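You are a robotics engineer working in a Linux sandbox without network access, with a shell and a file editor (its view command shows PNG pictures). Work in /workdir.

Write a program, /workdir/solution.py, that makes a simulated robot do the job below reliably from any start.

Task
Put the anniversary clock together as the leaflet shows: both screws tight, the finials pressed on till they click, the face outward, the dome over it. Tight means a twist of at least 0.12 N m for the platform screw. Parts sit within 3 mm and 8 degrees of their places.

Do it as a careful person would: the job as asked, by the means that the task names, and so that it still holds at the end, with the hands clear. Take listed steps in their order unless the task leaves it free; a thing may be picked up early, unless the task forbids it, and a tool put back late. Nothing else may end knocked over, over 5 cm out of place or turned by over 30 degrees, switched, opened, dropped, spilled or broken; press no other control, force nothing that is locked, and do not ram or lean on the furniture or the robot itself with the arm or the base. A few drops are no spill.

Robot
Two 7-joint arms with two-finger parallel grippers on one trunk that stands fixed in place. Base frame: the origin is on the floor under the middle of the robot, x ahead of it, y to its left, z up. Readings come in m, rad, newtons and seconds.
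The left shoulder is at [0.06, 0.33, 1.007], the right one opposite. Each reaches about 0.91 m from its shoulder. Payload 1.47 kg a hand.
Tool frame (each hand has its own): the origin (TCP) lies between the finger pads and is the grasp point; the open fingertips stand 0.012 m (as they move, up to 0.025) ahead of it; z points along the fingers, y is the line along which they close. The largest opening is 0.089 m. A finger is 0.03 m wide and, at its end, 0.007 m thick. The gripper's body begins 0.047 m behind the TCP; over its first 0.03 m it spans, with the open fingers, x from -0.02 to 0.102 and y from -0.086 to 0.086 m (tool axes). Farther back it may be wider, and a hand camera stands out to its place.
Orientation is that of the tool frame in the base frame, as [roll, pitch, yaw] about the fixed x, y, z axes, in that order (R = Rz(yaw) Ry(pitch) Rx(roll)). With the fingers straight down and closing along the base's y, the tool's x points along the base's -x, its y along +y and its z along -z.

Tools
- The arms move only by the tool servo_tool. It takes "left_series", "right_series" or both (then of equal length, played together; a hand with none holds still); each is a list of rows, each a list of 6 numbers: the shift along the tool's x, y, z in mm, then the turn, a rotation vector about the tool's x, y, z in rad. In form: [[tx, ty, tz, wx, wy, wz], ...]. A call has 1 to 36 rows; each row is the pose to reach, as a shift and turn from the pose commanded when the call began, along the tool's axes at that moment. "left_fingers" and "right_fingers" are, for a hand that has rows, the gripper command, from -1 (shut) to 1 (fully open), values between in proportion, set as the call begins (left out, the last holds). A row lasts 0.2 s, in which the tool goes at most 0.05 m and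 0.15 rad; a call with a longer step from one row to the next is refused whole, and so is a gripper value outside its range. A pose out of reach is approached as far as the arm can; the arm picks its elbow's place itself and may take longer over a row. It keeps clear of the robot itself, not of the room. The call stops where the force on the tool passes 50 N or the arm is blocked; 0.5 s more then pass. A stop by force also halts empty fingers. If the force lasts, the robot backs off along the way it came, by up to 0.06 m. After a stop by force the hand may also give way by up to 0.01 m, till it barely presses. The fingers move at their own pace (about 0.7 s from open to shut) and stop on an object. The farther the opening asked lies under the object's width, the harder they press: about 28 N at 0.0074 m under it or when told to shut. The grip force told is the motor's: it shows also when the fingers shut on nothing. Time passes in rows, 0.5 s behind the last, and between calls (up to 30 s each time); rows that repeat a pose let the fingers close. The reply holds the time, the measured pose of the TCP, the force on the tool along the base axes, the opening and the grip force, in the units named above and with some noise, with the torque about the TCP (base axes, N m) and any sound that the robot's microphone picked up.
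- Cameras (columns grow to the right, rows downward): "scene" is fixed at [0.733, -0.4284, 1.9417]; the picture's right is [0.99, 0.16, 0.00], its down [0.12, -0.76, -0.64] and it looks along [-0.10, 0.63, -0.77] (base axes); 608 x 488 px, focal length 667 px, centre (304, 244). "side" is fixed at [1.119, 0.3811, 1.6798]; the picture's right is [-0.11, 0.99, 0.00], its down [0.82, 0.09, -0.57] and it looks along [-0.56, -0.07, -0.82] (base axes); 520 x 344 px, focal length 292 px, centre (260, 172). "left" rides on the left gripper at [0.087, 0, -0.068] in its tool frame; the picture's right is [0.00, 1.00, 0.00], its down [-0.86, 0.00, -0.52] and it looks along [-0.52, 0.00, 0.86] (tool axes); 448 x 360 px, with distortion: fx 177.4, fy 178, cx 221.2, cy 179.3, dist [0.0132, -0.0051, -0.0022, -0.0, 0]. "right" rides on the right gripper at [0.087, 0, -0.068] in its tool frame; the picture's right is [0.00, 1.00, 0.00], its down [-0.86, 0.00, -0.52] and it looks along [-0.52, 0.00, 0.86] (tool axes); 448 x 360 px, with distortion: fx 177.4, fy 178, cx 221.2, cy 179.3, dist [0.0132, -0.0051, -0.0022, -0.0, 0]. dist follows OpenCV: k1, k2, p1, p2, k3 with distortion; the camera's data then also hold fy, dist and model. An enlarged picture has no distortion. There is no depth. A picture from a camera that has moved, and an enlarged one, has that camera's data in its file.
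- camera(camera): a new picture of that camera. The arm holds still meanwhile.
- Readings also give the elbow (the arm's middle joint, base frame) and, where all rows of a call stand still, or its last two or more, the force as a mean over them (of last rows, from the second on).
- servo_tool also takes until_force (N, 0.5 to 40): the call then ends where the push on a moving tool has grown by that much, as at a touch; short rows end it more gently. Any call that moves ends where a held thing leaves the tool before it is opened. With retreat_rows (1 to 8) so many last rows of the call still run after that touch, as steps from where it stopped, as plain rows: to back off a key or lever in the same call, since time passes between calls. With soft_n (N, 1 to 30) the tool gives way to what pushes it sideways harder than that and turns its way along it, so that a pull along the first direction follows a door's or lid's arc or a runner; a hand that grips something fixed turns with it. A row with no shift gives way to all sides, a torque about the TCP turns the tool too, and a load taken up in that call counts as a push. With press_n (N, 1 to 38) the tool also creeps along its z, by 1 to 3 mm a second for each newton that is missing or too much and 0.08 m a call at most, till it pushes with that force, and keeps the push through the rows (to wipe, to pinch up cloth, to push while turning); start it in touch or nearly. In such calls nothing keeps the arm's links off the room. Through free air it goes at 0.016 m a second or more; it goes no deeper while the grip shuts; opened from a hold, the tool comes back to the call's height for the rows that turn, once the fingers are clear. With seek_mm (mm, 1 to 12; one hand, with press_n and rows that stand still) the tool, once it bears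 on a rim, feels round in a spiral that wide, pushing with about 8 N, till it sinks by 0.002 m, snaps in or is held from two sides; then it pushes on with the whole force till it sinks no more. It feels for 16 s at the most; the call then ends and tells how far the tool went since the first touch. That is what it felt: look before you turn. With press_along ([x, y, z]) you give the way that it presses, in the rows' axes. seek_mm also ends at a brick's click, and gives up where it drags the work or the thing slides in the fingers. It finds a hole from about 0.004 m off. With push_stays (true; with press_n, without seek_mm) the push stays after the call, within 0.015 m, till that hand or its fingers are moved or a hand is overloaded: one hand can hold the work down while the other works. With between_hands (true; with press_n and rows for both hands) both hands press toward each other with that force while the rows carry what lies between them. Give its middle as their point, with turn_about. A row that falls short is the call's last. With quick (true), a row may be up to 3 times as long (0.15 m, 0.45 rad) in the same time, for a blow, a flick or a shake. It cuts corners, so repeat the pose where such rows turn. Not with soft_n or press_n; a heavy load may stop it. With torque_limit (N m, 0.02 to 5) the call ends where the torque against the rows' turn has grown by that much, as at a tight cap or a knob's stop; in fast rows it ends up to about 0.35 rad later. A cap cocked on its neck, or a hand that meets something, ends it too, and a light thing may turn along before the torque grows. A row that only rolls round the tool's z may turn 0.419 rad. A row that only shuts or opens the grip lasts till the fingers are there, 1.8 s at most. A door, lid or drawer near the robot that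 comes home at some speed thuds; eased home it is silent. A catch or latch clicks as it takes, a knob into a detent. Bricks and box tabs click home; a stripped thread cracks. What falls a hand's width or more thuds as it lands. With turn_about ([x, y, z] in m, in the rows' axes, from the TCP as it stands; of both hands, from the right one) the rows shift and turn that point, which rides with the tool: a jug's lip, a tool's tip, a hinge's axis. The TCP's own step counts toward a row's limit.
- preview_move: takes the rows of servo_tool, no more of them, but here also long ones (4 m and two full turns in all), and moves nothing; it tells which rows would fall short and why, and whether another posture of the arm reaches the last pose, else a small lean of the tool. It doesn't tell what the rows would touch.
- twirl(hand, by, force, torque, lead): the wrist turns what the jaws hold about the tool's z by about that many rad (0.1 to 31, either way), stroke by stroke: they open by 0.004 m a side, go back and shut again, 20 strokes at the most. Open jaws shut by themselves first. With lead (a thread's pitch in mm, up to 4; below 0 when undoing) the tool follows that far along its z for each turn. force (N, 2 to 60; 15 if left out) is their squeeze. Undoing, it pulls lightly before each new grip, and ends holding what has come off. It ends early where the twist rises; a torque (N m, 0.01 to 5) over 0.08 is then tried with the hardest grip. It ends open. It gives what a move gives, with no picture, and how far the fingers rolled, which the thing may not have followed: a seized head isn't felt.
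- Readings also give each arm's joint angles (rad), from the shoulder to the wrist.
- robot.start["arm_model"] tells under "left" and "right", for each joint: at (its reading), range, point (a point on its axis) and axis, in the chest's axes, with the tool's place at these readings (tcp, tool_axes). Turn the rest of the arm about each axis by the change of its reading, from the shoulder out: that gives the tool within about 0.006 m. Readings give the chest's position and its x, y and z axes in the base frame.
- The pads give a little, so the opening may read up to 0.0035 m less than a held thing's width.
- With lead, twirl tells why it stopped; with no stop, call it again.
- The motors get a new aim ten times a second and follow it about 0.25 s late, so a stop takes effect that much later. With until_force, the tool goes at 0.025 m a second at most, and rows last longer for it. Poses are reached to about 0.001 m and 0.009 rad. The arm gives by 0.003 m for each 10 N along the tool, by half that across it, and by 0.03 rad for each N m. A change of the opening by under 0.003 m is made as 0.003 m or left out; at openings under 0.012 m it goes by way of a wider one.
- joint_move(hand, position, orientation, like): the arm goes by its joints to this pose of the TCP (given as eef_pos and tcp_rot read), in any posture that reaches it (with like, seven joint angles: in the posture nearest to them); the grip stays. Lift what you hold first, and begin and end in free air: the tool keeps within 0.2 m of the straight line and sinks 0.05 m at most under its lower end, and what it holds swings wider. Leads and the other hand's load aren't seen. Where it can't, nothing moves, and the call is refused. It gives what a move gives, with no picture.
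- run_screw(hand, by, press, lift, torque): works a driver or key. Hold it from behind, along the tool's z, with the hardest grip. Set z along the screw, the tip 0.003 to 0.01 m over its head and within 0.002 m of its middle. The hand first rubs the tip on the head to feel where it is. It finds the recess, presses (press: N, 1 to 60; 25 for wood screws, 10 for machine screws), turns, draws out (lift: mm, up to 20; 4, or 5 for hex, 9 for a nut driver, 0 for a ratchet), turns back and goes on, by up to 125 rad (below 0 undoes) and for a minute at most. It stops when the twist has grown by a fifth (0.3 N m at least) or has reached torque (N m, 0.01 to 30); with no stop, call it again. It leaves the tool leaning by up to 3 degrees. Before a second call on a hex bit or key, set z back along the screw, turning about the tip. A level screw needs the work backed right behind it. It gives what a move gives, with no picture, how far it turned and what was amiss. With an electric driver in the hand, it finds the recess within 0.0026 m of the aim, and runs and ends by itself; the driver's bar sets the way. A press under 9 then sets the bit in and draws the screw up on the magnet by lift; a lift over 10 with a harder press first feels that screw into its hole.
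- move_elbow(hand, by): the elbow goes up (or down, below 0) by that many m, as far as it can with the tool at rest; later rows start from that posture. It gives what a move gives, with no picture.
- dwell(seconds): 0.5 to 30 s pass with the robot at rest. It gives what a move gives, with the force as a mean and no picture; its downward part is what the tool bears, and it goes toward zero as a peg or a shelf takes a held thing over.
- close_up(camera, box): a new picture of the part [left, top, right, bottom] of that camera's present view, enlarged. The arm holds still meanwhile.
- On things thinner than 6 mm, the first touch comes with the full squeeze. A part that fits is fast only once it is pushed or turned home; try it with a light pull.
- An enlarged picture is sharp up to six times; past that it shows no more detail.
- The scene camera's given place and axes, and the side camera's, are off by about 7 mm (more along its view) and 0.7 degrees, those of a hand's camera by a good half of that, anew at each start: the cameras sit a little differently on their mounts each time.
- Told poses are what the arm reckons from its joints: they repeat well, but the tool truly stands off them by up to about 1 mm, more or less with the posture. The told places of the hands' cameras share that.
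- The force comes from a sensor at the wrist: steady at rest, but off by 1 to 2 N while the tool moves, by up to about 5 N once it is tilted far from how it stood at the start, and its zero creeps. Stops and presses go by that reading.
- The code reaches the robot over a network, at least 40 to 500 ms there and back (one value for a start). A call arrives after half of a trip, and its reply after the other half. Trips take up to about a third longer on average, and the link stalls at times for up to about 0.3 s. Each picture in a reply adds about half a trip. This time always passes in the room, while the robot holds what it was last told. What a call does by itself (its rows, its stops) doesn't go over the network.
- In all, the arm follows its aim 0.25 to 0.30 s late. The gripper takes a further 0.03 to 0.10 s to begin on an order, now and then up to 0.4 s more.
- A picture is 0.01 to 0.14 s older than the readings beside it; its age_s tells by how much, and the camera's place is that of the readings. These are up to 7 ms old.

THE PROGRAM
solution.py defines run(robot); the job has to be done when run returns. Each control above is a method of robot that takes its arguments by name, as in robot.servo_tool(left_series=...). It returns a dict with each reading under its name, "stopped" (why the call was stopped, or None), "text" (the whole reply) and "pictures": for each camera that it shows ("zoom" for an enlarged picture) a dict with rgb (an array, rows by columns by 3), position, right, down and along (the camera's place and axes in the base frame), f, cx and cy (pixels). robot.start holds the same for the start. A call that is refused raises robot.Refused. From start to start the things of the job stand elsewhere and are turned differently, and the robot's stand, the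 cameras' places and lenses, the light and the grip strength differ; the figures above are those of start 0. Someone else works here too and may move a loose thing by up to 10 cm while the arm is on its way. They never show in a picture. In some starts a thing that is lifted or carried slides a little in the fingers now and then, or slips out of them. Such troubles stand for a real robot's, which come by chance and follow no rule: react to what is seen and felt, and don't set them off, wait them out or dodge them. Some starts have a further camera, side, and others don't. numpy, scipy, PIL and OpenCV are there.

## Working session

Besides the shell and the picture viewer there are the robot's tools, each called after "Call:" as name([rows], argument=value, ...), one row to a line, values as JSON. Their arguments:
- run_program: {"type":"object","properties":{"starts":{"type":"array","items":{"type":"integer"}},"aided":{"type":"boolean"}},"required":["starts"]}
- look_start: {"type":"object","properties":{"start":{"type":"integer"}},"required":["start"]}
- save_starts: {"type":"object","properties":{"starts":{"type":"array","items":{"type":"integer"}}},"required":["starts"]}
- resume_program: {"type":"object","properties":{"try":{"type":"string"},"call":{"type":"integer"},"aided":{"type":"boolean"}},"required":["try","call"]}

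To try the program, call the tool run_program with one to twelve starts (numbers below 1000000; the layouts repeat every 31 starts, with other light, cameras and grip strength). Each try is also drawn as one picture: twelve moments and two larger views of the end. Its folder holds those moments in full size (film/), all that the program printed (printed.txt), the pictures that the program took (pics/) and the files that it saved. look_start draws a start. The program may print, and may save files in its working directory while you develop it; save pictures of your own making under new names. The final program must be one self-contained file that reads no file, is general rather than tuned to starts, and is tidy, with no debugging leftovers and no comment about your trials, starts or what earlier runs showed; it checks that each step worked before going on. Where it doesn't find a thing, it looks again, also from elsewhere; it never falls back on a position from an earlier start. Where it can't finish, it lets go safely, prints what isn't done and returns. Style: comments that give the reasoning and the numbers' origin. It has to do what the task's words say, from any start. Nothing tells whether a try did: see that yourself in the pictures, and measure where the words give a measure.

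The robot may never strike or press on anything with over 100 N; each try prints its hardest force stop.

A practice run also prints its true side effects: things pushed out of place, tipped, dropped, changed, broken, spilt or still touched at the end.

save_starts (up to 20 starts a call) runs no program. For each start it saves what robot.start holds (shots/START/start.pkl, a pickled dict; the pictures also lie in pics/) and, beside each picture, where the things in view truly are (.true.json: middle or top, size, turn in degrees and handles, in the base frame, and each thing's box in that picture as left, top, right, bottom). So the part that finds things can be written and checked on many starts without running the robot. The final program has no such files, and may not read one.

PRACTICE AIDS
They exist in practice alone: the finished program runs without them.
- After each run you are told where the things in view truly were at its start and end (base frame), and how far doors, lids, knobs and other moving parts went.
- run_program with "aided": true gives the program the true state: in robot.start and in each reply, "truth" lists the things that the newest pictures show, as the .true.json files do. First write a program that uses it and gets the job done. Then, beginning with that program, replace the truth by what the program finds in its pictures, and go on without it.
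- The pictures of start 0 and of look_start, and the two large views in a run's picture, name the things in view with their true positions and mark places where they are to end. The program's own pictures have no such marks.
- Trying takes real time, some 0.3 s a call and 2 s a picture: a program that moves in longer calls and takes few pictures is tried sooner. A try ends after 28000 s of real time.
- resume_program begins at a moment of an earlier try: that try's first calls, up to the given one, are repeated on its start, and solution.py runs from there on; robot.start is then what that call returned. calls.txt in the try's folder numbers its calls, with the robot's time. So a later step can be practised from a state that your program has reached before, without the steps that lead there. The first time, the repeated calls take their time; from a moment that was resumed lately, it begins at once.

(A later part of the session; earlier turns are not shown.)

```bash
cd /workdir; sed -n 245,310p src/i_job.py; cat src/e_arm.py
```

```text
    def measure_host(self, arm, seat):
        """Fit what this seat is on in the held part's own view, so that the camera's errors cancel."""
        base, host = self.base, self.host(seat)
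        if host.solid in (BASE, PENDULUM):    # from higher seats the base is hidden
            # Only its rods tell how the round base is turned, and the pillars hide them.
            bare = not any(other.thing for other in self.seats if other.kind.name == "pillar")
            self.follow(arm, base, [0, 0, 0.035], 0.085, [0.002, 0.002, 2e-4, 1e-3, 1e-3, 0.02 if bare else 5e-4])
        if host is not base:
            doubt = [6e-4, 6e-4, 2e-4, 0.003, 0.003, 0.06] if host.solid is PENDULUM else [0.001, 0.001, 2e-4, 0.003, 0.003, 0.02]
            self.follow(arm, host, host.solid.middle * [1, 1, 0.7], host.solid.radius * 0.85, doubt)

    def follow(self, arm, thing, place, radius, doubt):
        view = self.glimpse(arm, apply(thing.pose, place), radius)
        pose, share = self.refit(thing, [view], belief(doubt), 2.5 * MM)
        self.note("host", thing, pose, [view], share, to_row(inv(thing.pose) @ pose) * 1000)
        if share < 0.27:
            raise Trouble(f"the {thing.kind.name} is not where it was")
        self.world.shift_with_load(thing, pose)

    def sight_mark(self, arm, seat):
        """By how much a seat's pin, its rod's end or the screw in that is off its believed place; None if it doesn't show."""
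        solid, guess = FINIAL_PIN if seat.kind.name == "finial" else SCREW if seat.snug else ROD_END, self.goal(seat)
        view = self.glimpse(arm, apply(guess, solid.middle), 0.015)
        prior = belief([0.002, 0.002, 1e-5, 1e-4, 1e-4, 1e-4])
        pose, share = max((fit(solid, shift(x, y) @ guess, [view], prior, reach=1.5 * MM)
                           for x in (0, -0.002, 0.002) for y in (0, -0.002, 0.002)), key=lambda fitted: fitted[1])
        self.note("mark", Thing(solid, guess), pose, [view], share, (pose - guess)[:3, 3] * 1000)
        return (pose - guess)[:3, 3] if share > 0.5 else None

    def aim_at(self, arm, seats):
        """Correct the clock's place by a close look at one rod or pin, and its turn too by a look at both rods."""
        offs = [self.sight_mark(arm, seat) for seat in seats]
        if any(off is None for off in offs):
            raise Trouble(f"the {seats[0].kind.name}'s place is not where it was")
        across = (self.goal(seats[-1]) - self.goal(seats[0]))[:3, 3]
        yaw = np.cross(across, offs[-1] - offs[0])[2] / (2 * ROD * MM) ** 2
        self.world.shift_with_load(self.base, shift(*np.mean(offs, axis=0)) @ self.base.pose @ turn(z=yaw))

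    def sight_rods(self):
        """With an empty hand right over the clock, both rods show between the fingers."""
        top = apply(self.base.pose, [0, 0, ROD_TOP * MM + 0.04])
        arm, T = min(((arm, frame(top, -UP, s * self.base.pose[:3, 0])) for arm in self.arms for s in SIDES),
                     key=lambda pair: pair[0].strain(pair[1], 1) + norm(pair[0].pose[:3, 3] - top))
        self.travel(arm, T, opening=FULL_OPENING)
        self.measure_host(arm, self.screws[0])
        self.aim_at(arm, self.screws)

    def line_up(self, arm, goal):
        """Come straight down to a pose. The joints stick by up to 0.7 mm, but hardly sideways after such a move."""
        thing, pose = arm.held
        ends = apply(pose, [(s * ROD * MM * (thing.solid is PLATFORM), 0, 0) for s in SIDES])
        for patience in (0.25, 0.3, 0.35, 0.45, 0.6):
            self.move(arm, raised(goal, 0.008), goal, step=0.008)
            off = apply(arm.pose, ends) - apply(goal, ends)
            self.note("line up", off[0] * 1000)
            if lengths(off[:, :2]).max() < patience * MM:
                break

    def insert(self, arm, seat):
        thing, name, spin = arm.held[0], seat.kind.name, inv(self.goal(seat)) @ arm.plan.put

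        def tool(height):
            return shift(*nudge[:2], height) @ self.goal(seat) @ spin @ inv(arm.held[1])

        def look():
# ---------------------------------------------------------------- the arms

UPPER_ARM, FOREARM = 0.298, 0.351
ARM_SPAN = 0.636    # shoulder to wrist with the elbow nearly straight (0.649 at the very most)
STRAIGHT_ELBOW = 0.58   # the fourth joint's angle 3 mm short of that
WRIST_LIMIT = 2.85  # the last joint stops a little short of half a turn to each side
WRIST_BACK = -0.85  # bent farther back than this, joint_move may take another posture, with the elbow swung out low
ELBOW_ASIDE = 0.9   # the third joint's angle up to which the elbow stays well above the table
STICK = 0.3 * MM    # scatter of the tool round its commanded place, as the joints stick


class Trouble(Exception):
    """A step did not work; the caller looks again and tries anew."""


def cross(a, b):
    return np.stack([a[..., 1] * b[..., 2] - a[..., 2] * b[..., 1], a[..., 2] * b[..., 0] - a[..., 0] * b[..., 2],
                     a[..., 0] * b[..., 1] - a[..., 1] * b[..., 0]], -1)


def lengths(v):
    return np.sqrt((v * v).sum(-1))


def between(A, B, step):
    """Poses along the straight way from A to B, at most that far and 0.13 rad apart."""
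    row = to_row(inv(A) @ B)
    n = int(max(norm(row[:3]) / step, norm(row[3:]) / 0.13)) + 1
    return [A @ from_row(row * k / n) for k in range(1, n + 1)]


class Arm:
    def __init__(self, link, name):
        self.link, self.name, self.eye = link, name, Eye()
        self.shoulder = np.array(link.reply["chest position"]) + [0.06, 0.33 if name == "left" else -0.33, 0]
        self.held = None    # (thing, its pose in the tool frame)
        self.plan = None    # by which it was taken
        self.rear = 0.035   # how far the elbow may go behind the shoulder
        self.aim, self.doubt = self.pose, STICK ** 2
        self.model = {key: np.array(value, float) for key, value in link.robot.start["arm_model"][name].items()}
        self.chest = shift(*link.reply["chest position"])

    def reading(self, key):
        return np.array(self.link.reply[f"{self.name}_{key}"], float)

    @property
    def pose(self):
        T = shift(*self.reading("eef_pos"))
        T[:3, :3] = Rotation.from_euler("xyz", self.reading("tcp_rot")).as_matrix()
        return T

    @property
    def opening(self):
        return float(np.clip(self.reading("gripper_width"), 0, FULL_OPENING))

    # The wrist's last two axes cross 247 mm behind the TCP, and the forearm ends 76 mm aside from there.
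    def wrist(self, T):
        z = T[..., :3, 2]
        hub = T[..., :3, 3] - 0.247 * z
        aside = hub - self.shoulder
        aside = aside - z * (aside * z).sum(-1, keepdims=True)
        return hub - 0.076 * aside / np.maximum(lengths(aside), 1e-6)[..., None]

    def neutral_x(self, position, z):
        """Where the tool's x points with the last joint at zero: away from the shoulder, swung along with z."""
        out = (position - 0.247 * z - self.shoulder) * [1, 1, 0]
        out = out / lengths(out)[..., None]
        return out - (z - UP) * ((out * z).sum(-1) / np.maximum(1 - z[..., 2], 1e-6))[..., None]

    def twist(self, T):
        z, x = T[..., :3, 2], T[..., :3, 0]
        u = self.neutral_x(T[..., :3, 3], z)
        return np.arctan2((cross(u, x) * z).sum(-1), (u * x).sum(-1))

    def strain(self, T, slack=0):
        """How awkward each pose is for this arm; infinite where it can't be taken.

        Plans keep off the limits; slack (up to 1) gives that margin back, for poses that came out a little off.
        """
        wrist, twist = self.wrist(T), np.abs(self.twist(T))
        span, out = lengths(wrist - self.shoulder), lengths((wrist - self.shoulder)[..., :2])
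        inward = -(T[..., :2, 2] * (wrist - self.shoulder)[..., :2]).sum(-1) / out
        # The room behind the robot is out of sight and may be tight, so the elbow stays over the robot's own stand.
        bend = np.arccos(np.clip((UPPER_ARM ** 2 + span ** 2 - FOREARM ** 2) / (2 * UPPER_ARM * span), -1, 1))
        back = -UPPER_ARM * np.cos(np.arctan2((wrist - self.shoulder)[..., 2], out) + bend)
        possible = ((span < ARM_SPAN + 0.008 * slack) & (out > 0.19 - 0.02 * slack) & (twist < WRIST_LIMIT + 0.1 * slack)
                    & (inward < 0.8 + 0.1 * slack) & (T[..., 2, 2] < 0.1 + 0.1 * slack) & (back < self.rear + 0.03 * slack))
        return np.where(possible, np.maximum(span - 0.6, 0) * 12 + 0.08 * twist + np.maximum(twist - 2.3, 0)
                        + np.maximum(0.26 - out, 0) * 10 + np.maximum(inward, 0), np.inf)

    def posed(self, position, z, twist):
        position, z = np.asarray(position, float), unit(z)
        return frame(position, z, self.neutral_x(position, z)) @ turn(z=twist)

    def chain(self, joints):
        """The tool's pose at these joint angles, and a point and the direction of each joint's axis."""
        T, points, axes = self.chest, [], []
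        for point, axis, angle_from_model in zip(self.model["point"], self.model["axis"], joints - self.model["at"]):
            points.append(apply(T, point))
            axes.append(T[:3, :3] @ axis)
            T = T @ shift(*point) @ turn(*unit(axis) * angle_from_model) @ shift(*-point)
        x, _, z = self.model["tool_axes"]
        return T @ frame(self.model["tcp"], z, x), np.array(points), np.array(axes)

    def solve(self, T, joints, pulls=(0, 0, 0)):
        """The least change of the joints that gives a pose, which is how rows are followed; None if it is out of reach.

        Each pull is a step that also draws the elbow up, the forearm's roll to zero and all joints off their limits.
        """
        low, high = self.model["range"].T
        low = np.where(np.arange(7) == 3, STRAIGHT_ELBOW, low)
        margin = np.minimum(np.minimum(joints - low, high - joints) - 0.02, 0.1 if any(pulls) else 0.03)
        for pull in pulls:
            tool, points, axes = self.chain(joints)
            error = np.r_[T[:3, 3] - tool[:3, 3], 0.3 * to_row(T @ inv(tool))[3:]]
            J = np.vstack([cross(axes, tool[:3, 3] - points).T, 0.3 * axes.T])
            wish = 3 * (np.clip(joints, low + 0.3, high - 0.3) - joints) - joints * [0, 0, 0.3, 0, 0.5, 0, 0]
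            wish[:3] += 9 * cross(axes[:3], points[3] - points[:3])[:, 2]
            wish *= pull
            step = wish + J.T @ np.linalg.solve(J @ J.T + 1e-4 * np.eye(6), error - J @ wish)
            joints = joints + step / max(norm(step) / 0.4, 1)
        return joints if norm(error) < 3 * MM and (np.minimum(joints - low, high - joints) > margin).all() else None

    def posture(self, T):
        """The handiest joint angles for a pose, or None."""
        out = self.wrist(T) - self.shoulder
        lean = np.arctan2(T[:3, 2] @ unit(out * [1, 1, 0]), -T[2, 2])
        mirror = self.model["axis"][0, 2]
        guess = np.array([mirror * azimuth(out), 0.5, 0, 1.8, 0, 0.8 - lean, mirror * self.twist(T)])
        joints = self.solve(T, guess, [0.55] * 26 + [0.2] * 2 + [0] * 3)
        return None if joints is None or joints[5] < WRIST_BACK or abs(joints[2]) > ELBOW_ASIDE else joints

    def swing_to(self, joints):
        T = self.chain(joints)[0]
        why = self.use("joint_move", hand=self.name, position=T[:3, 3].tolist(), like=joints.tolist(),
                       orientation=Rotation.from_matrix(T[:3, :3]).as_euler("xyz").tolist())
        if why:
            raise Trouble(f"the {self.name} arm stopped: {why}")

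    def play(self, poses, opening=None, **options):
        """Go through the poses. Returns why the arm stopped short, or None.

        Rows count from the commanded pose, which isn't told. The tool scatters round it, so it is carried
        on from call to call and drawn toward each reading: the more, the longer the way that led there.
        """
        poses = list(poses)
        if opening is not None:
            options[f"{self.name}_fingers"] = float(np.clip(2 * opening / FULL_OPENING - 1, -1, 1))
        while poses:
            here, doubt, rows = inv(self.aim), self.doubt, []
            while poses and len(rows) < 36:
                row = to_row(here @ poses[0])
                rows.append([float(v) for v in row * [1000, 1000, 1000, 1, 1, 1]])
                last = poses.pop(0)
            why = self.use("servo_tool", **{f"{self.name}_series": rows}, **options)
            if why:
                return why
            off = to_row(inv(last) @ self.pose)
            if "press_n" not in options and norm(off[:3]) < 3 * MM:
                doubt += (0.003 * norm((here @ last)[:3, 3])) ** 2 + 1e-8
                trust = doubt / (doubt + STICK ** 2)
                self.aim, self.doubt = last @ from_row(off * np.repeat([trust, 0.35], 3)), (1 - trust) * doubt
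        return None

    def use(self, tool, **arguments):
        why = self.link.call(tool, **arguments)
        self.aim, self.doubt = self.pose, STICK ** 2
        if self.held and "left the tool" in (why or ""):
            thing, self.held = self.held[0], None
            raise Trouble(f"the {thing.kind.name} slipped out of the {self.name} hand")
        return why

    def go(self, *stations, opening=None, step=0.04, **options):
        poses = [self.aim]
        for T in stations:
            poses += between(poses[-1], T, step)
        return self.play(poses[1:] + poses[-1:], opening, **options)

    def nudge(self, way):
        """Shift the commanded pose, however far a push holds the tool off it."""
        row = [float(v) for v in way @ self.pose[:3, :3] / MM] + [0, 0, 0]
        self.use("servo_tool", **{f"{self.name}_series": [row, row]})

    def grip(self, opening):
        self.play([self.aim], opening)


class Link:
    """The robot, and the newest readings that it gave."""

    def __init__(self, robot):
        self.robot, self.reply, self.sounds = robot, robot.start, ""

    def call(self, tool, **arguments):
        """Run a tool that moves; returns why it ended early, or None."""
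        try:
            self.reply = getattr(self.robot, tool)(**arguments)
        except self.robot.Refused as refusal:
            raise Trouble(f"{tool} was refused: {refusal}")
        self.sounds += str(self.reply.get("heard", ""))
        return self.reply["stopped"] or next((key for key in self.reply if "out of reach" in key), None)

    @property
    def clicked(self):
        return "snap" in self.sounds or "click" in self.sounds
```

```bash
cd /workdir; cat src/h_hands.py
```

```text
# ---------------------------------------------------------------- looking, picking up and putting down

class Hands:
    def __init__(self, robot):
        self.robot, self.link = robot, Link(robot)
        self.arms = [Arm(self.link, name) for name in HANDS]
        self.lens = {name: robot.start["pictures"][name] for name in HANDS}
        self.world = None

    # ------------------------------------------------------------ moving

    def room(self, arm, but=()):
        return Room(self.world, [*but, *(arm.held or ())[:1]])

    def move(self, arm, *stations, **options):
        why = arm.go(*stations, **options)
        if why:
            raise Trouble(f"the {arm.name} arm stopped: {why}")

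    def cross_over(self, arm, goal, *then, opening=None):
        up, postures, down = route(arm, self.room(arm), goal, max(arm.opening, opening or 0))
        if up:
            self.move(arm, *up)
        for joints in postures:
            arm.swing_to(joints)
        self.move(arm, *down, *then, opening=opening)

    def park(self, arm):
        """Out of the other arm's way: above everything, and as far to its own side as the walls allow."""
        room, side = self.room(arm), np.sign(arm.shoulder[1])
        rests = [arm.posed(arm.shoulder + 0.43 * level(side * bearing) + 0.07 * UP, -UP, 0) for bearing in (0.2, 0, -0.2)]
        if all(norm(arm.pose[:3, 3] - rest[:3, 3]) > 0.02 for rest in rests):
            self.cross_over(arm, max(rests, key=lambda T: min(room.free(arm, T, arm.opening), 0.015)))

    def travel(self, arm, goal, *then, opening=None):
        for other in self.arms:
            if other is not arm:
                self.park(other)
        self.cross_over(arm, goal, *then, opening=opening)

    # ------------------------------------------------------------ pictures

    def enlarged(self, arm, centre, half):
        """An undistorted picture of a part of the hand camera's field: its centre and half its height in pixels."""
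        size = np.array(self.lens[arm.name]["rgb"].shape[1::-1])
        half = np.clip(half, size[1] / 12, size[1] / 2) * size / size[1]
        centre = np.clip(centre, half, size - half)
        box = [int(round(v)) for v in (*(centre - half), *(centre + half))]
        # A picture is older than the pose told with it, so it only counts if the arm has not moved meanwhile.
        before = (arm.pose @ CAMERA_MOUNT)[:3, 3]
        for _ in range(5):
            picture = self.robot.close_up(camera=arm.name, box=box)["pictures"]["zoom"]
            if norm(picture["position"] - before) < 0.35 * MM:
                break
            before = np.array(picture["position"])
        return picture

    def view(self, arm, picture):
        view = View(picture, arm.eye)
        view.hidden_by = [(fingers(arm.opening), view.tool)]
        return view

    def snap(self, arm, point, radius):
        lens = self.lens[arm.name]
        x, y, z = apply(inv(arm.pose @ CAMERA_MOUNT @ arm.eye.offset), point)
        scale = lens["f"] / max(z, 0.03)
        centre = np.array([lens["cx"] + x * scale, lens["cy"] + y * scale])
        return self.view(arm, self.enlarged(arm, centre, radius * scale * np.hypot(1, np.hypot(x, y) / z)))

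    def panorama(self, arm):
        """The hand camera's field above the fingers, three times as sharp, from six enlarged pictures."""
        lens, whole = self.lens[arm.name], None
        height, width = lens["rgb"].shape[:2]
        for place in itertools.product((1 / 6, 3 / 6, 5 / 6), (1 / 6, 3 / 6)):
            tile = self.enlarged(arm, np.multiply(place, (width, height)), height / 6 + 3)
            whole = whole or dict(tile, rgb=np.zeros((2 * height, 3 * width, 3), np.uint8),
                                  **{key: 3 * lens[key] for key in ("f", "cx", "cy")})
            s = whole["f"] / tile["f"]
            to_whole = np.array([[s, 0, whole["cx"] - s * tile["cx"]], [0, s, whole["cy"] - s * tile["cy"]]])
            cv2.warpAffine(tile["rgb"], to_whole, (3 * width, 2 * height), whole["rgb"], borderMode=cv2.BORDER_TRANSPARENT)
        return self.view(arm, whole)

    def vantage(self, arm, point, radius, earlier=(), distance=None, slant=0.6, bearings=(0, -0.35), facing=UP):
        """A pose from which the camera sees a place freely, and from another side than the earlier views.

        About 35 degrees off the vertical is best: from straight above, flat brass glares white.
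        """
        room, out = self.room(arm), azimuth(point - arm.shoulder)
        tools = np.array([arm.posed(point, np.sin(lean) * level(out + side) - np.cos(lean) * UP, twist)
                          for lean, side in [(0, 0)] + list(itertools.product((0.3, 0.55, 0.8, 1.05), (-1, -0.5, 0, 0.5, 1)))
                          for twist in np.arange(-2.4, 2.5, 0.4)])
        options = []
        for far, bearing in itertools.product((1, 1.25, 1.6, 2.1), bearings):
            way = far * (distance or max(0.15, 0.09 + 1.3 * radius))
            T = tools.copy()
            T[:, :3, 3] = point - T[:, :3, :3] @ apply(CAMERA_MOUNT, way * np.array([0, np.sin(bearing), np.cos(bearing)]))
            sight = (T @ CAMERA_MOUNT)[:, :3, 3] - point
            sight /= lengths(sight)[:, None]
            cost = (arm.strain(T) + 2 * np.abs(np.arccos(sight[:, 2]) - slant) + 1.5 * (far - 1)
                    + 0.5 * lengths(T[:, :3, 3] - arm.pose[:3, 3]) + 8 * np.maximum(0.35 - np.abs(sight @ facing), 0))
            cost[(T[:, 2, :3] @ hand_shape(FULL_OPENING)[1].T).min(1) + T[:, 2, 3] < self.world.unseen] = np.inf
            for view in earlier:
                cost += 3 * np.maximum(0.8 - np.arccos(np.clip(sight @ unit(view.pose[:3, 3] - point), -1, 1)), 0)
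            options += [(c, pose, s, way) for c, pose, s in zip(cost, T, sight) if np.isfinite(c)]
        best = np.inf, None
        for cost, T, sight, way in sorted(options, key=lambda option: option[0]):
            if cost >= best[0]:
                break
            along = (room.coarse - point) @ sight
            aside = lengths(room.coarse - point - np.outer(along, sight))
            cost += 2 * ((along > radius + 0.008) & (along < way) & (aside < min(radius, 0.02) + 0.006)).any()
            if (cost < best[0] and room.free(arm, T, FULL_OPENING if arm.held is None else arm.opening) > 0.015
                    and room.suits(arm, T)):
                best = cost, T
        if best[1] is None:
            raise Trouble("no place to look from")
        return best[1]

    def look(self, arm, point, radius, earlier=(), margin=0.012, **wishes):
        self.travel(arm, self.vantage(arm, point, radius, earlier, **wishes), opening=None if arm.held else FULL_OPENING)
        return self.snap(arm, point, radius + margin)

    def refit(self, thing, views, prior=FREE, reach=3 * MM, pose=None):
        """The thing's pose by these views, and how much of its outline they bear out."""
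        others = self.world.near(thing.middle, thing.solid.radius + 0.06, [thing] + [a.held[0] for a in self.arms if a.held])
        guess = thing.pose if pose is None else pose
        pose, share = fit(thing.solid, guess, views, prior, others, reach)
        if thing.solid is DOME:    # from above, its thin ring is seen edge-on and hardly shows
            share = max(share, fit(KNOB, pose, views, belief([3e-4] * 3 + [1e-3] * 3), others, MM)[1])
        if thing.solid is FACE and sum(dial_shows(view, pose, others) for view in views) < -0.08:
            share = 0.0
        if thing.kind.round:    # its spin doesn't show, and must not wander
            pose = pose @ turn(z=-to_row(inv(guess) @ pose)[5])
        return pose, share

    # ------------------------------------------------------------ picking up and putting down

    def pick(self, plan, views):
        arm, grip, thing = plan.arm, plan.grip, plan.thing
        spin = inv(thing.pose) @ plan.taken
        self.travel(arm, backed(plan.taken @ grip.pose, 0.04),
                    backed(plan.taken @ grip.pose, 0.022), opening=grip.width + plan.spare + 0.01)
        # A last look, for someone may have moved it meanwhile.
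        view = self.snap(arm, thing.middle, thing.solid.radius + 0.008)
        pose, share = self.refit(thing, views + [view], self.resting_belief(thing.pose))
        _, there = self.refit(thing, [view], belief([3e-4] * 3 + [0.02] * 3), MM, pose)
        self.note("last look", thing, pose, [view], share, there)
        if there < 0.3:
            raise Trouble(f"the {thing.kind.name} is no longer where it was")
        thing.pose = pose
        goal = pose @ spin @ grip.pose
        self.move(arm, backed(goal, 0.02), backed(goal, 0.012), opening=grip.width + plan.spare, step=0.008)
        grip.cost += 0.7    # unless it works now, another grip is tried next
        if arm.go(goal, step=2 * MM, until_force=4) and norm(arm.pose[:3, 3] - goal[:3, 3]) > 2 * MM:
            raise Trouble(f"the fingers met something on their way to the {thing.kind.name}")
        arm.grip(max(grip.width - 0.008, 0))
        self.note("grip", thing.kind.name, grip.width, arm.opening, to_row(inv(goal) @ arm.pose) * 1000)
        if abs(arm.opening - grip.width) > 2 * MM:
            raise Trouble(f"the fingers closed to {arm.opening / MM:.1f} mm on the {thing.kind.name}")
        grip.cost -= 0.7
        # The pads centre the part and square it up; only its place and lean in their plane stay as they were.
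        at_point = inv(grip.pose) @ shift(*grip.point)
        at_point[:3, :3] = np.eye(3)
        error = to_row(inv(at_point) @ inv(arm.pose) @ pose @ spin @ grip.pose @ at_point) * [1, 0, 1, 0, 1, 0]
        arm.held, arm.plan = (thing, at_point @ from_row(error) @ inv(at_point) @ inv(grip.pose)), plan
        self.move(arm, backed(arm.aim, 0.012), backed(arm.aim, 0.04), step=0.012)

    @staticmethod
    def resting_belief(pose):
        return FLAT if abs(pose[2, 2]) > 0.99999 else FREE

    def pads(self, arm):
        """The tool's axes at the pinched place, in the held part's frame."""
        pose = arm.held[1]
        return inv(pose) @ shift(*apply(pose, arm.plan.grip.point))

    @staticmethod
    def feel_hold(arm):
        thing, width = arm.held[0], arm.plan.grip.width
        if arm.opening < width - 4 * MM:    # the fingers have closed on nothing
            arm.held = None
        if abs(arm.opening - width) > 2.5 * MM:
            raise Trouble(f"the {thing.kind.name} has slipped")

    def in_hand(self, arm):
        """Look at the held part, and allow for any slide in the fingers."""
        self.feel_hold(arm)
        (thing, pose), pads = arm.held, self.pads(arm)
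        view = self.snap(arm, apply(arm.pose @ pose, thing.solid.middle), thing.solid.radius + 0.008)
        held, reach = view.tool @ pose, 1.5 * MM + 0.03 * thing.solid.radius
        seen, share = self.refit(thing, [view], belief([4e-4, 2e-4, 8e-4, 0.005, 0.01, 0.005], pads), reach, held)
        if share < 0.55:
            # It may have slid down or swung. One view shows little of that, so it has to fit clearly better.
            prior = belief([8e-4, 2e-4, 15e-4, 0.008, 0.04, 0.008], pads)
            slid = max((self.refit(thing, [view], prior, reach, backed(held @ pads, -drop * MM) @ turn(y=lean) @ inv(pads))
                        for drop in (0, 3, 6, 9) for lean in (0, 0.12, -0.12)), key=lambda fitted: fitted[1])
            if slid[1] > share + 0.18:
                seen, share = slid
        if share < 0.25:
            raise Trouble(f"the {thing.kind.name} does not sit in the fingers as it was taken")
        self.note("in hand", thing, seen, [view], share, to_row(inv(pads) @ inv(pose) @ inv(view.tool) @ seen @ pads) * 1000)
        arm.held = thing, inv(view.tool) @ seen

    def let_go(self, arm):
        (thing, pose), arm.held = arm.held, None
        thing.pose = arm.pose @ pose
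        arm.grip(max(arm.plan.grip.width, arm.opening) + LET_GO_BY)
        self.move(arm, backed(arm.aim, 0.01), backed(arm.aim, 0.04), step=0.015)

    def set_down(self, arm, pose, look=True):
        def tool(height):
            return raised(pose @ inv(arm.held[1]), height)

        self.travel(arm, tool(0.03), tool(0.014))
        if look:
            self.in_hand(arm)
        self.move(arm, tool(0.012))
        lowest = apply(pose, arm.held[0].solid.points)
        aloft = (lowest[:, 2] - self.world.ground(lowest)).min() > 0.004 and arm.held[0].solid in (SCREW, WEIGHT)
        why = arm.go(tool(0 if aloft else -0.003), step=1.5 * MM, until_force=3)
        self.note("set down", bool(why), (arm.pose[:3, 3] - tool(0)[:3, 3]) * 1000)
        self.let_go(arm)

    def free_hands(self):
        """After a trouble: put back what a hand still holds, and get the fingers up and away from the work."""
        self.world.doubt()
        for arm in self.arms:
            with contextlib.suppress(Trouble):
                if arm.held:
                    self.set_down(arm, arm.plan.taken, look=False)
            with contextlib.suppress(Trouble):
                if arm.held:    # no way back: let it down where it is
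                    arm.go(raised(arm.aim, self.world.table - arm.aim[2, 3]), step=4 * MM, until_force=3)
                    self.let_go(arm)
            with contextlib.suppress(Trouble):
                if arm.aim[2, 3] < self.world.table + 0.22:
                    arm.held = None
                    arm.grip(arm.opening + OPEN_BY)
                    arm.go(backed(arm.aim, 0.04), step=0.01)

    def note(self, *what):
        pass


# ---------------------------------------------------------------- taking stock

DESK = 0.74     # a desk's usual height; only for the first search, after which it is measured


class Scout(Hands):
    def __init__(self, robot):
        super().__init__(robot)
        self.base, self.vantages, self.sightings = None, {}, []
        self.blanks = []    # places where a close look did not bear out a find

    def glance(self):
        """Find the boards roughly, with all cameras as they stand."""
        pictures = self.robot.start["pictures"]
        for _ in range(3):
            poses = find_boards([View(picture, Eye()) for picture in pictures.values()], DESK + BOARD_THICK)
            if poses:
                self.world = World(DESK)
                self.world.boards = [Thing(solid, T) for solid, T in zip((LEFT_BOARD, RIGHT_BOARD), poses)]
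                self.allow_elbows()
                return
            pictures = {name: self.robot.camera(camera=name)["pictures"][name] for name in pictures}
        raise Trouble("the two boards are nowhere to be seen")

    def allow_elbows(self):
        """Where the robot stands askew to the table, the nearer arm has room behind it, back to the other shoulder."""
        ahead = [apply(inv(self.world.centre), arm.shoulder)[1] for arm in self.arms]
        for arm, own in zip(self.arms, ahead):
            arm.rear += max(own - min(ahead) - 0.1, 0)

    def nearer_arm(self, point):
        return min(self.arms, key=lambda arm: norm(arm.shoulder - point))

    def sight_fingers(self, arm, opening):
        """The fingers are the camera's best yardstick: they stand at a known place, right where the work is."""
        arm.grip(opening)
        view = self.snap(arm, apply(arm.pose, [0, 0, 0.008]), opening / 2 + 0.022)
        (solid, pose), view.hidden_by = view.hidden_by[0], []
        self.sightings.append(Sighting(solid, pose, belief([1e-5] * 6), [view]))

    def overview(self, afresh):
        """Two panoramas of each third of the table; afresh, from other sides than the last ones."""
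        views, thirds = [], [apply(self.world.centre, [along, 0.02, 0]) for along in (-0.28, 0, 0.28)]
        for k in sorted(range(3), key=lambda k: min(norm(thirds[k] - arm.pose[:3, 3]) for arm in self.arms)):
            arm, earlier = self.nearer_arm(thirds[k]), self.vantages.get(k, [])[-2:] if afresh else []
            for opening in (0.05, 0.02):
                vantage = self.vantage(arm, thirds[k], 0.02, earlier, distance=0.42, slant=0.4, bearings=(-0.25,))
                self.travel(arm, vantage, opening=FULL_OPENING)
                views.append(self.panorama(arm))
                earlier.append(views[-1])
                if k not in self.vantages:
                    self.sight_fingers(arm, opening)
            self.vantages[k] = earlier
        return views

    def measure_boards(self, views):
        world = self.world
        poses = find_boards(views, world.table + BOARD_THICK) or [board.pose for board in world.boards]
        prior = belief([0.02, 0.02, 1e-4 if self.base else 0.02, 1e-3, 1e-3, 0.1])
        if self.base:
            for board, pose in zip(world.boards, poses):
                board.pose = fit(board.solid, pose, views, prior, reach=0.012, rounds=6)[0]
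            return
        boards = [Sighting(board.solid, pose, prior, views) for board, pose in zip(world.boards, poses)]
        calibrate(boards, 0.014)
        self.sightings += boards
        calibrate(self.sightings, 0.006)
        # A board's dark side blends with its edge, which makes it seem a millimetre lower than it is.
        self.set_table(np.mean([board.pose[2, 3] for board in boards]) + MM - BOARD_THICK, boards)
        around = np.vstack([apply(board.pose, 1.15 * board.solid.cloud) for board in boards])
        for eye in {view.eye for view in views}:
            samples = [view.tones[..., 2][tuple(pixels[view.inside(pixels)].astype(int).T[::-1])]
                       for view in views if view.eye is eye for pixels in [view.project(around)]]
            eye.table_red = np.percentile(np.concatenate(samples), 40)

    def set_table(self, height, boards):
        self.world.table = height
        for board, seen in zip(self.world.boards, boards):
            board.pose = raised(seen.pose, height + BOARD_THICK - seen.pose[2, 3])

    def sight_base(self, base):
        """The base's pose by three close views. Only its rods and what is on them tell its turn, so every turn is tried."""
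        arm, views = self.nearer_arm(base.middle), []
        for _ in range(3):
            views.append(self.look(arm, base.middle, 0.075, views))
        load = [(thing.solid, inv(base.pose) @ thing.pose) for thing in self.world.parts if thing.host]
        upper = Solid([Piece(apply(T, piece.points) / MM, piece.stuff)
                       for solid, T in [(RODS, np.eye(4))] + load for piece in solid.pieces])
        near = self.world.near(base.middle, 0.15, [thing for thing in self.world.parts if thing.host or thing is base])
        pose, share = fit(DISC, upright(base.pose), views, belief([0.005] * 3 + [1e-3] * 3), near, 4 * MM)
        if share < 0.4:
            raise Trouble("the base is not where it was")
        pose, share = max((fit(upper, pose @ turn(z=yaw), views, belief([2e-4] * 3 + [1e-3, 1e-3, 0.1]), [(DISC, pose)], rounds=3)
                           for yaw in np.radians(np.arange(-90, 90, 6))), key=lambda fitted: fitted[1])
        self.note("base turn", Thing(upper, pose), pose, views, share, to_row(inv(base.pose) @ pose) * 1000)
        if share < 0.3:
            raise Trouble("the base's rods are not to be seen")
        return pose, views

    def adopt_base(self, base):
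        """The close views of the base also settle the table's height and the rest of the camera's offset."""
        pose, views = self.sight_base(base)
        self.sightings.append(Sighting(BASE, pose, belief([0.005, 0.005, 0.005, 1e-3, 1e-3, 0.1]), views))
        calibrate(self.sightings, 2 * MM)
        base.pose = self.sightings[-1].pose
        self.set_table(base.pose[2, 3], self.sightings[-3:-1])
        self.base = base

    def follow_base(self, pose, noise):
        """Believe a new pose of the base only if it differs by more than the noise of the views that gave it."""
        ends = [(s * ROD * MM, 0, 0) for s in SIDES]
        if lengths((apply(pose, ends) - apply(self.base.pose, ends))[:, :2]).max() > noise:
            self.world.shift_with_load(self.base, raised(pose, self.base.pose[2, 3] - pose[2, 3]))

    def survey(self, afresh=False):
        """Find anew where everything is; only what is already fitted on the base is kept."""
        world = self.world
        world.doubt()
        views = self.overview(afresh)
        self.measure_boards(views)
        coarse = Search(world, views, world.centre[:3, 3], 0.7, 4 * MM)
        world.top = coarse.table_top()
        coarse.keep_to(world.top)
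        for board in world.boards:
            coarse.explain(board)
        world.scenery = list(filter(None, [coarse.leaflet()])) or world.scenery
        world.parts = [thing for thing in world.parts if thing.host]
        search = Search(world, views, world.centre[:3, 3], 0.6, 1.5 * MM)
        search.keep_to(world.top, *world.scenery)
        for thing in world.boards + world.scenery:
            search.explain(thing, 2 * MM if thing in world.boards else 8 * MM)

        base = next(search.parts([KINDS["base"]]), None)
        if self.base:
            if base:    # its turn doesn't show from afar
                self.follow_base(shift(*(base.pose - self.base.pose)[:3, 3]) @ self.base.pose, 3 * MM)
            base = self.base
        elif not base:
            raise Trouble("the base is nowhere to be seen")
        world.parts.append(base)
        for thing in world.parts:
            search.explain(thing)
        dome = search.dome()
        small = [kind for name, kind in KINDS.items() if name not in ("base", "dome")]
        for thing in itertools.chain(filter(None, [dome]), search.parts(small)):
            world.parts.append(thing)
            search.explain(thing)
        # Finds beyond the kit's count are glints or shadows: the least clear go, and those that failed a close look.
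        for kind in small:
            found = sorted((thing for thing in world.parts if thing.kind is kind), key=self.credit, reverse=True)
            for thing in found[kind.count:]:
                world.parts.remove(thing)
        self.note("survey", views)
        if not dome or not world.scenery:
            raise Trouble("the dome or the leaflet is nowhere to be seen")
        world.unseen = 0.0
        if self.base:
            self.follow_base(self.sight_base(base)[0], MM)
        else:
            self.adopt_base(base)

    def credit(self, thing):
        return thing.share + 9 * bool(thing.host) - 0.3 * sum(norm(thing.middle - place) < 0.01 for place in self.blanks)

    def loose(self, kind):
        return [thing for thing in self.world.parts if thing.kind is kind and not thing.host]

    def examine(self, arm, thing):
        """Settle a part's pose from two sides, trying the other ways of lying that look alike from afar."""
        kind, views = thing.kind, []
        for _ in range(2):
            views.append(self.look(arm, thing.middle, thing.solid.radius, views,
                                   facing=thing.pose[:3, 1] if thing.solid is FACE else UP))
        turns = spins(2) if thing.solid is FACE else spins(1)
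        pose, _ = max((self.refit(thing, views, reach=4 * MM, pose=raised(thing.pose @ spin, lift))
                       for lift in (0, 0.006, -0.006) for spin in turns), key=lambda fitted: fitted[1])
        middle = pose @ shift(*thing.solid.middle)
        rivals = [pose, thing.pose]
        if kind.name in ("weight", "screw"):
            rivals += [shift(*middle[:3, 3] - apply(T, thing.solid.middle)) @ T for T in rough_poses(kind, 3)]
        elif kind.name == "movement":
            rivals.append(middle @ turn(z=np.pi) @ shift(*-thing.solid.middle))
        elif kind.name == "platform":    # its faces differ only by the pins, which can't fail to show if they are on top
            down, up = sorted((pose, pose @ shift(z=PLATFORM_THICK * MM) @ turn(x=np.pi)), key=lambda T: T[2, 2])
            pins = fit(PLATE_PINS, up, views, belief([5e-4] * 3 + [0.01] * 3), [(PLATE, up)], 1.5 * MM)[1]
            self.note("pins", pins)
            rivals = [up if pins > 0.35 else down]
        pose, share = max((self.refit(thing, views, self.resting_belief(T), 1.5 * MM, T) for T in rivals),
                          key=lambda fitted: fitted[1])
        # A part that stands nearly upright stands quite upright, unless that fits clearly worse.
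        sign = np.sign(pose[2, 2])
        if abs(pose[2, 2]) > 0.99:
            about = shift(*apply(pose, thing.solid.middle))
            level_pose = about @ swing(sign * pose[:3, 2], UP) @ inv(about) @ pose
            level_pose, level_share = self.refit(thing, views, FLAT, MM, level_pose)
            if level_share > share - 0.04:
                pose, share = level_pose, level_share
        self.note("examine", thing, pose, views, share)
        if share < 0.4:
            self.blanks.append(thing.middle)
            raise Trouble(f"the {kind.name} is not where it was")
        thing.pose = pose
        return views
```

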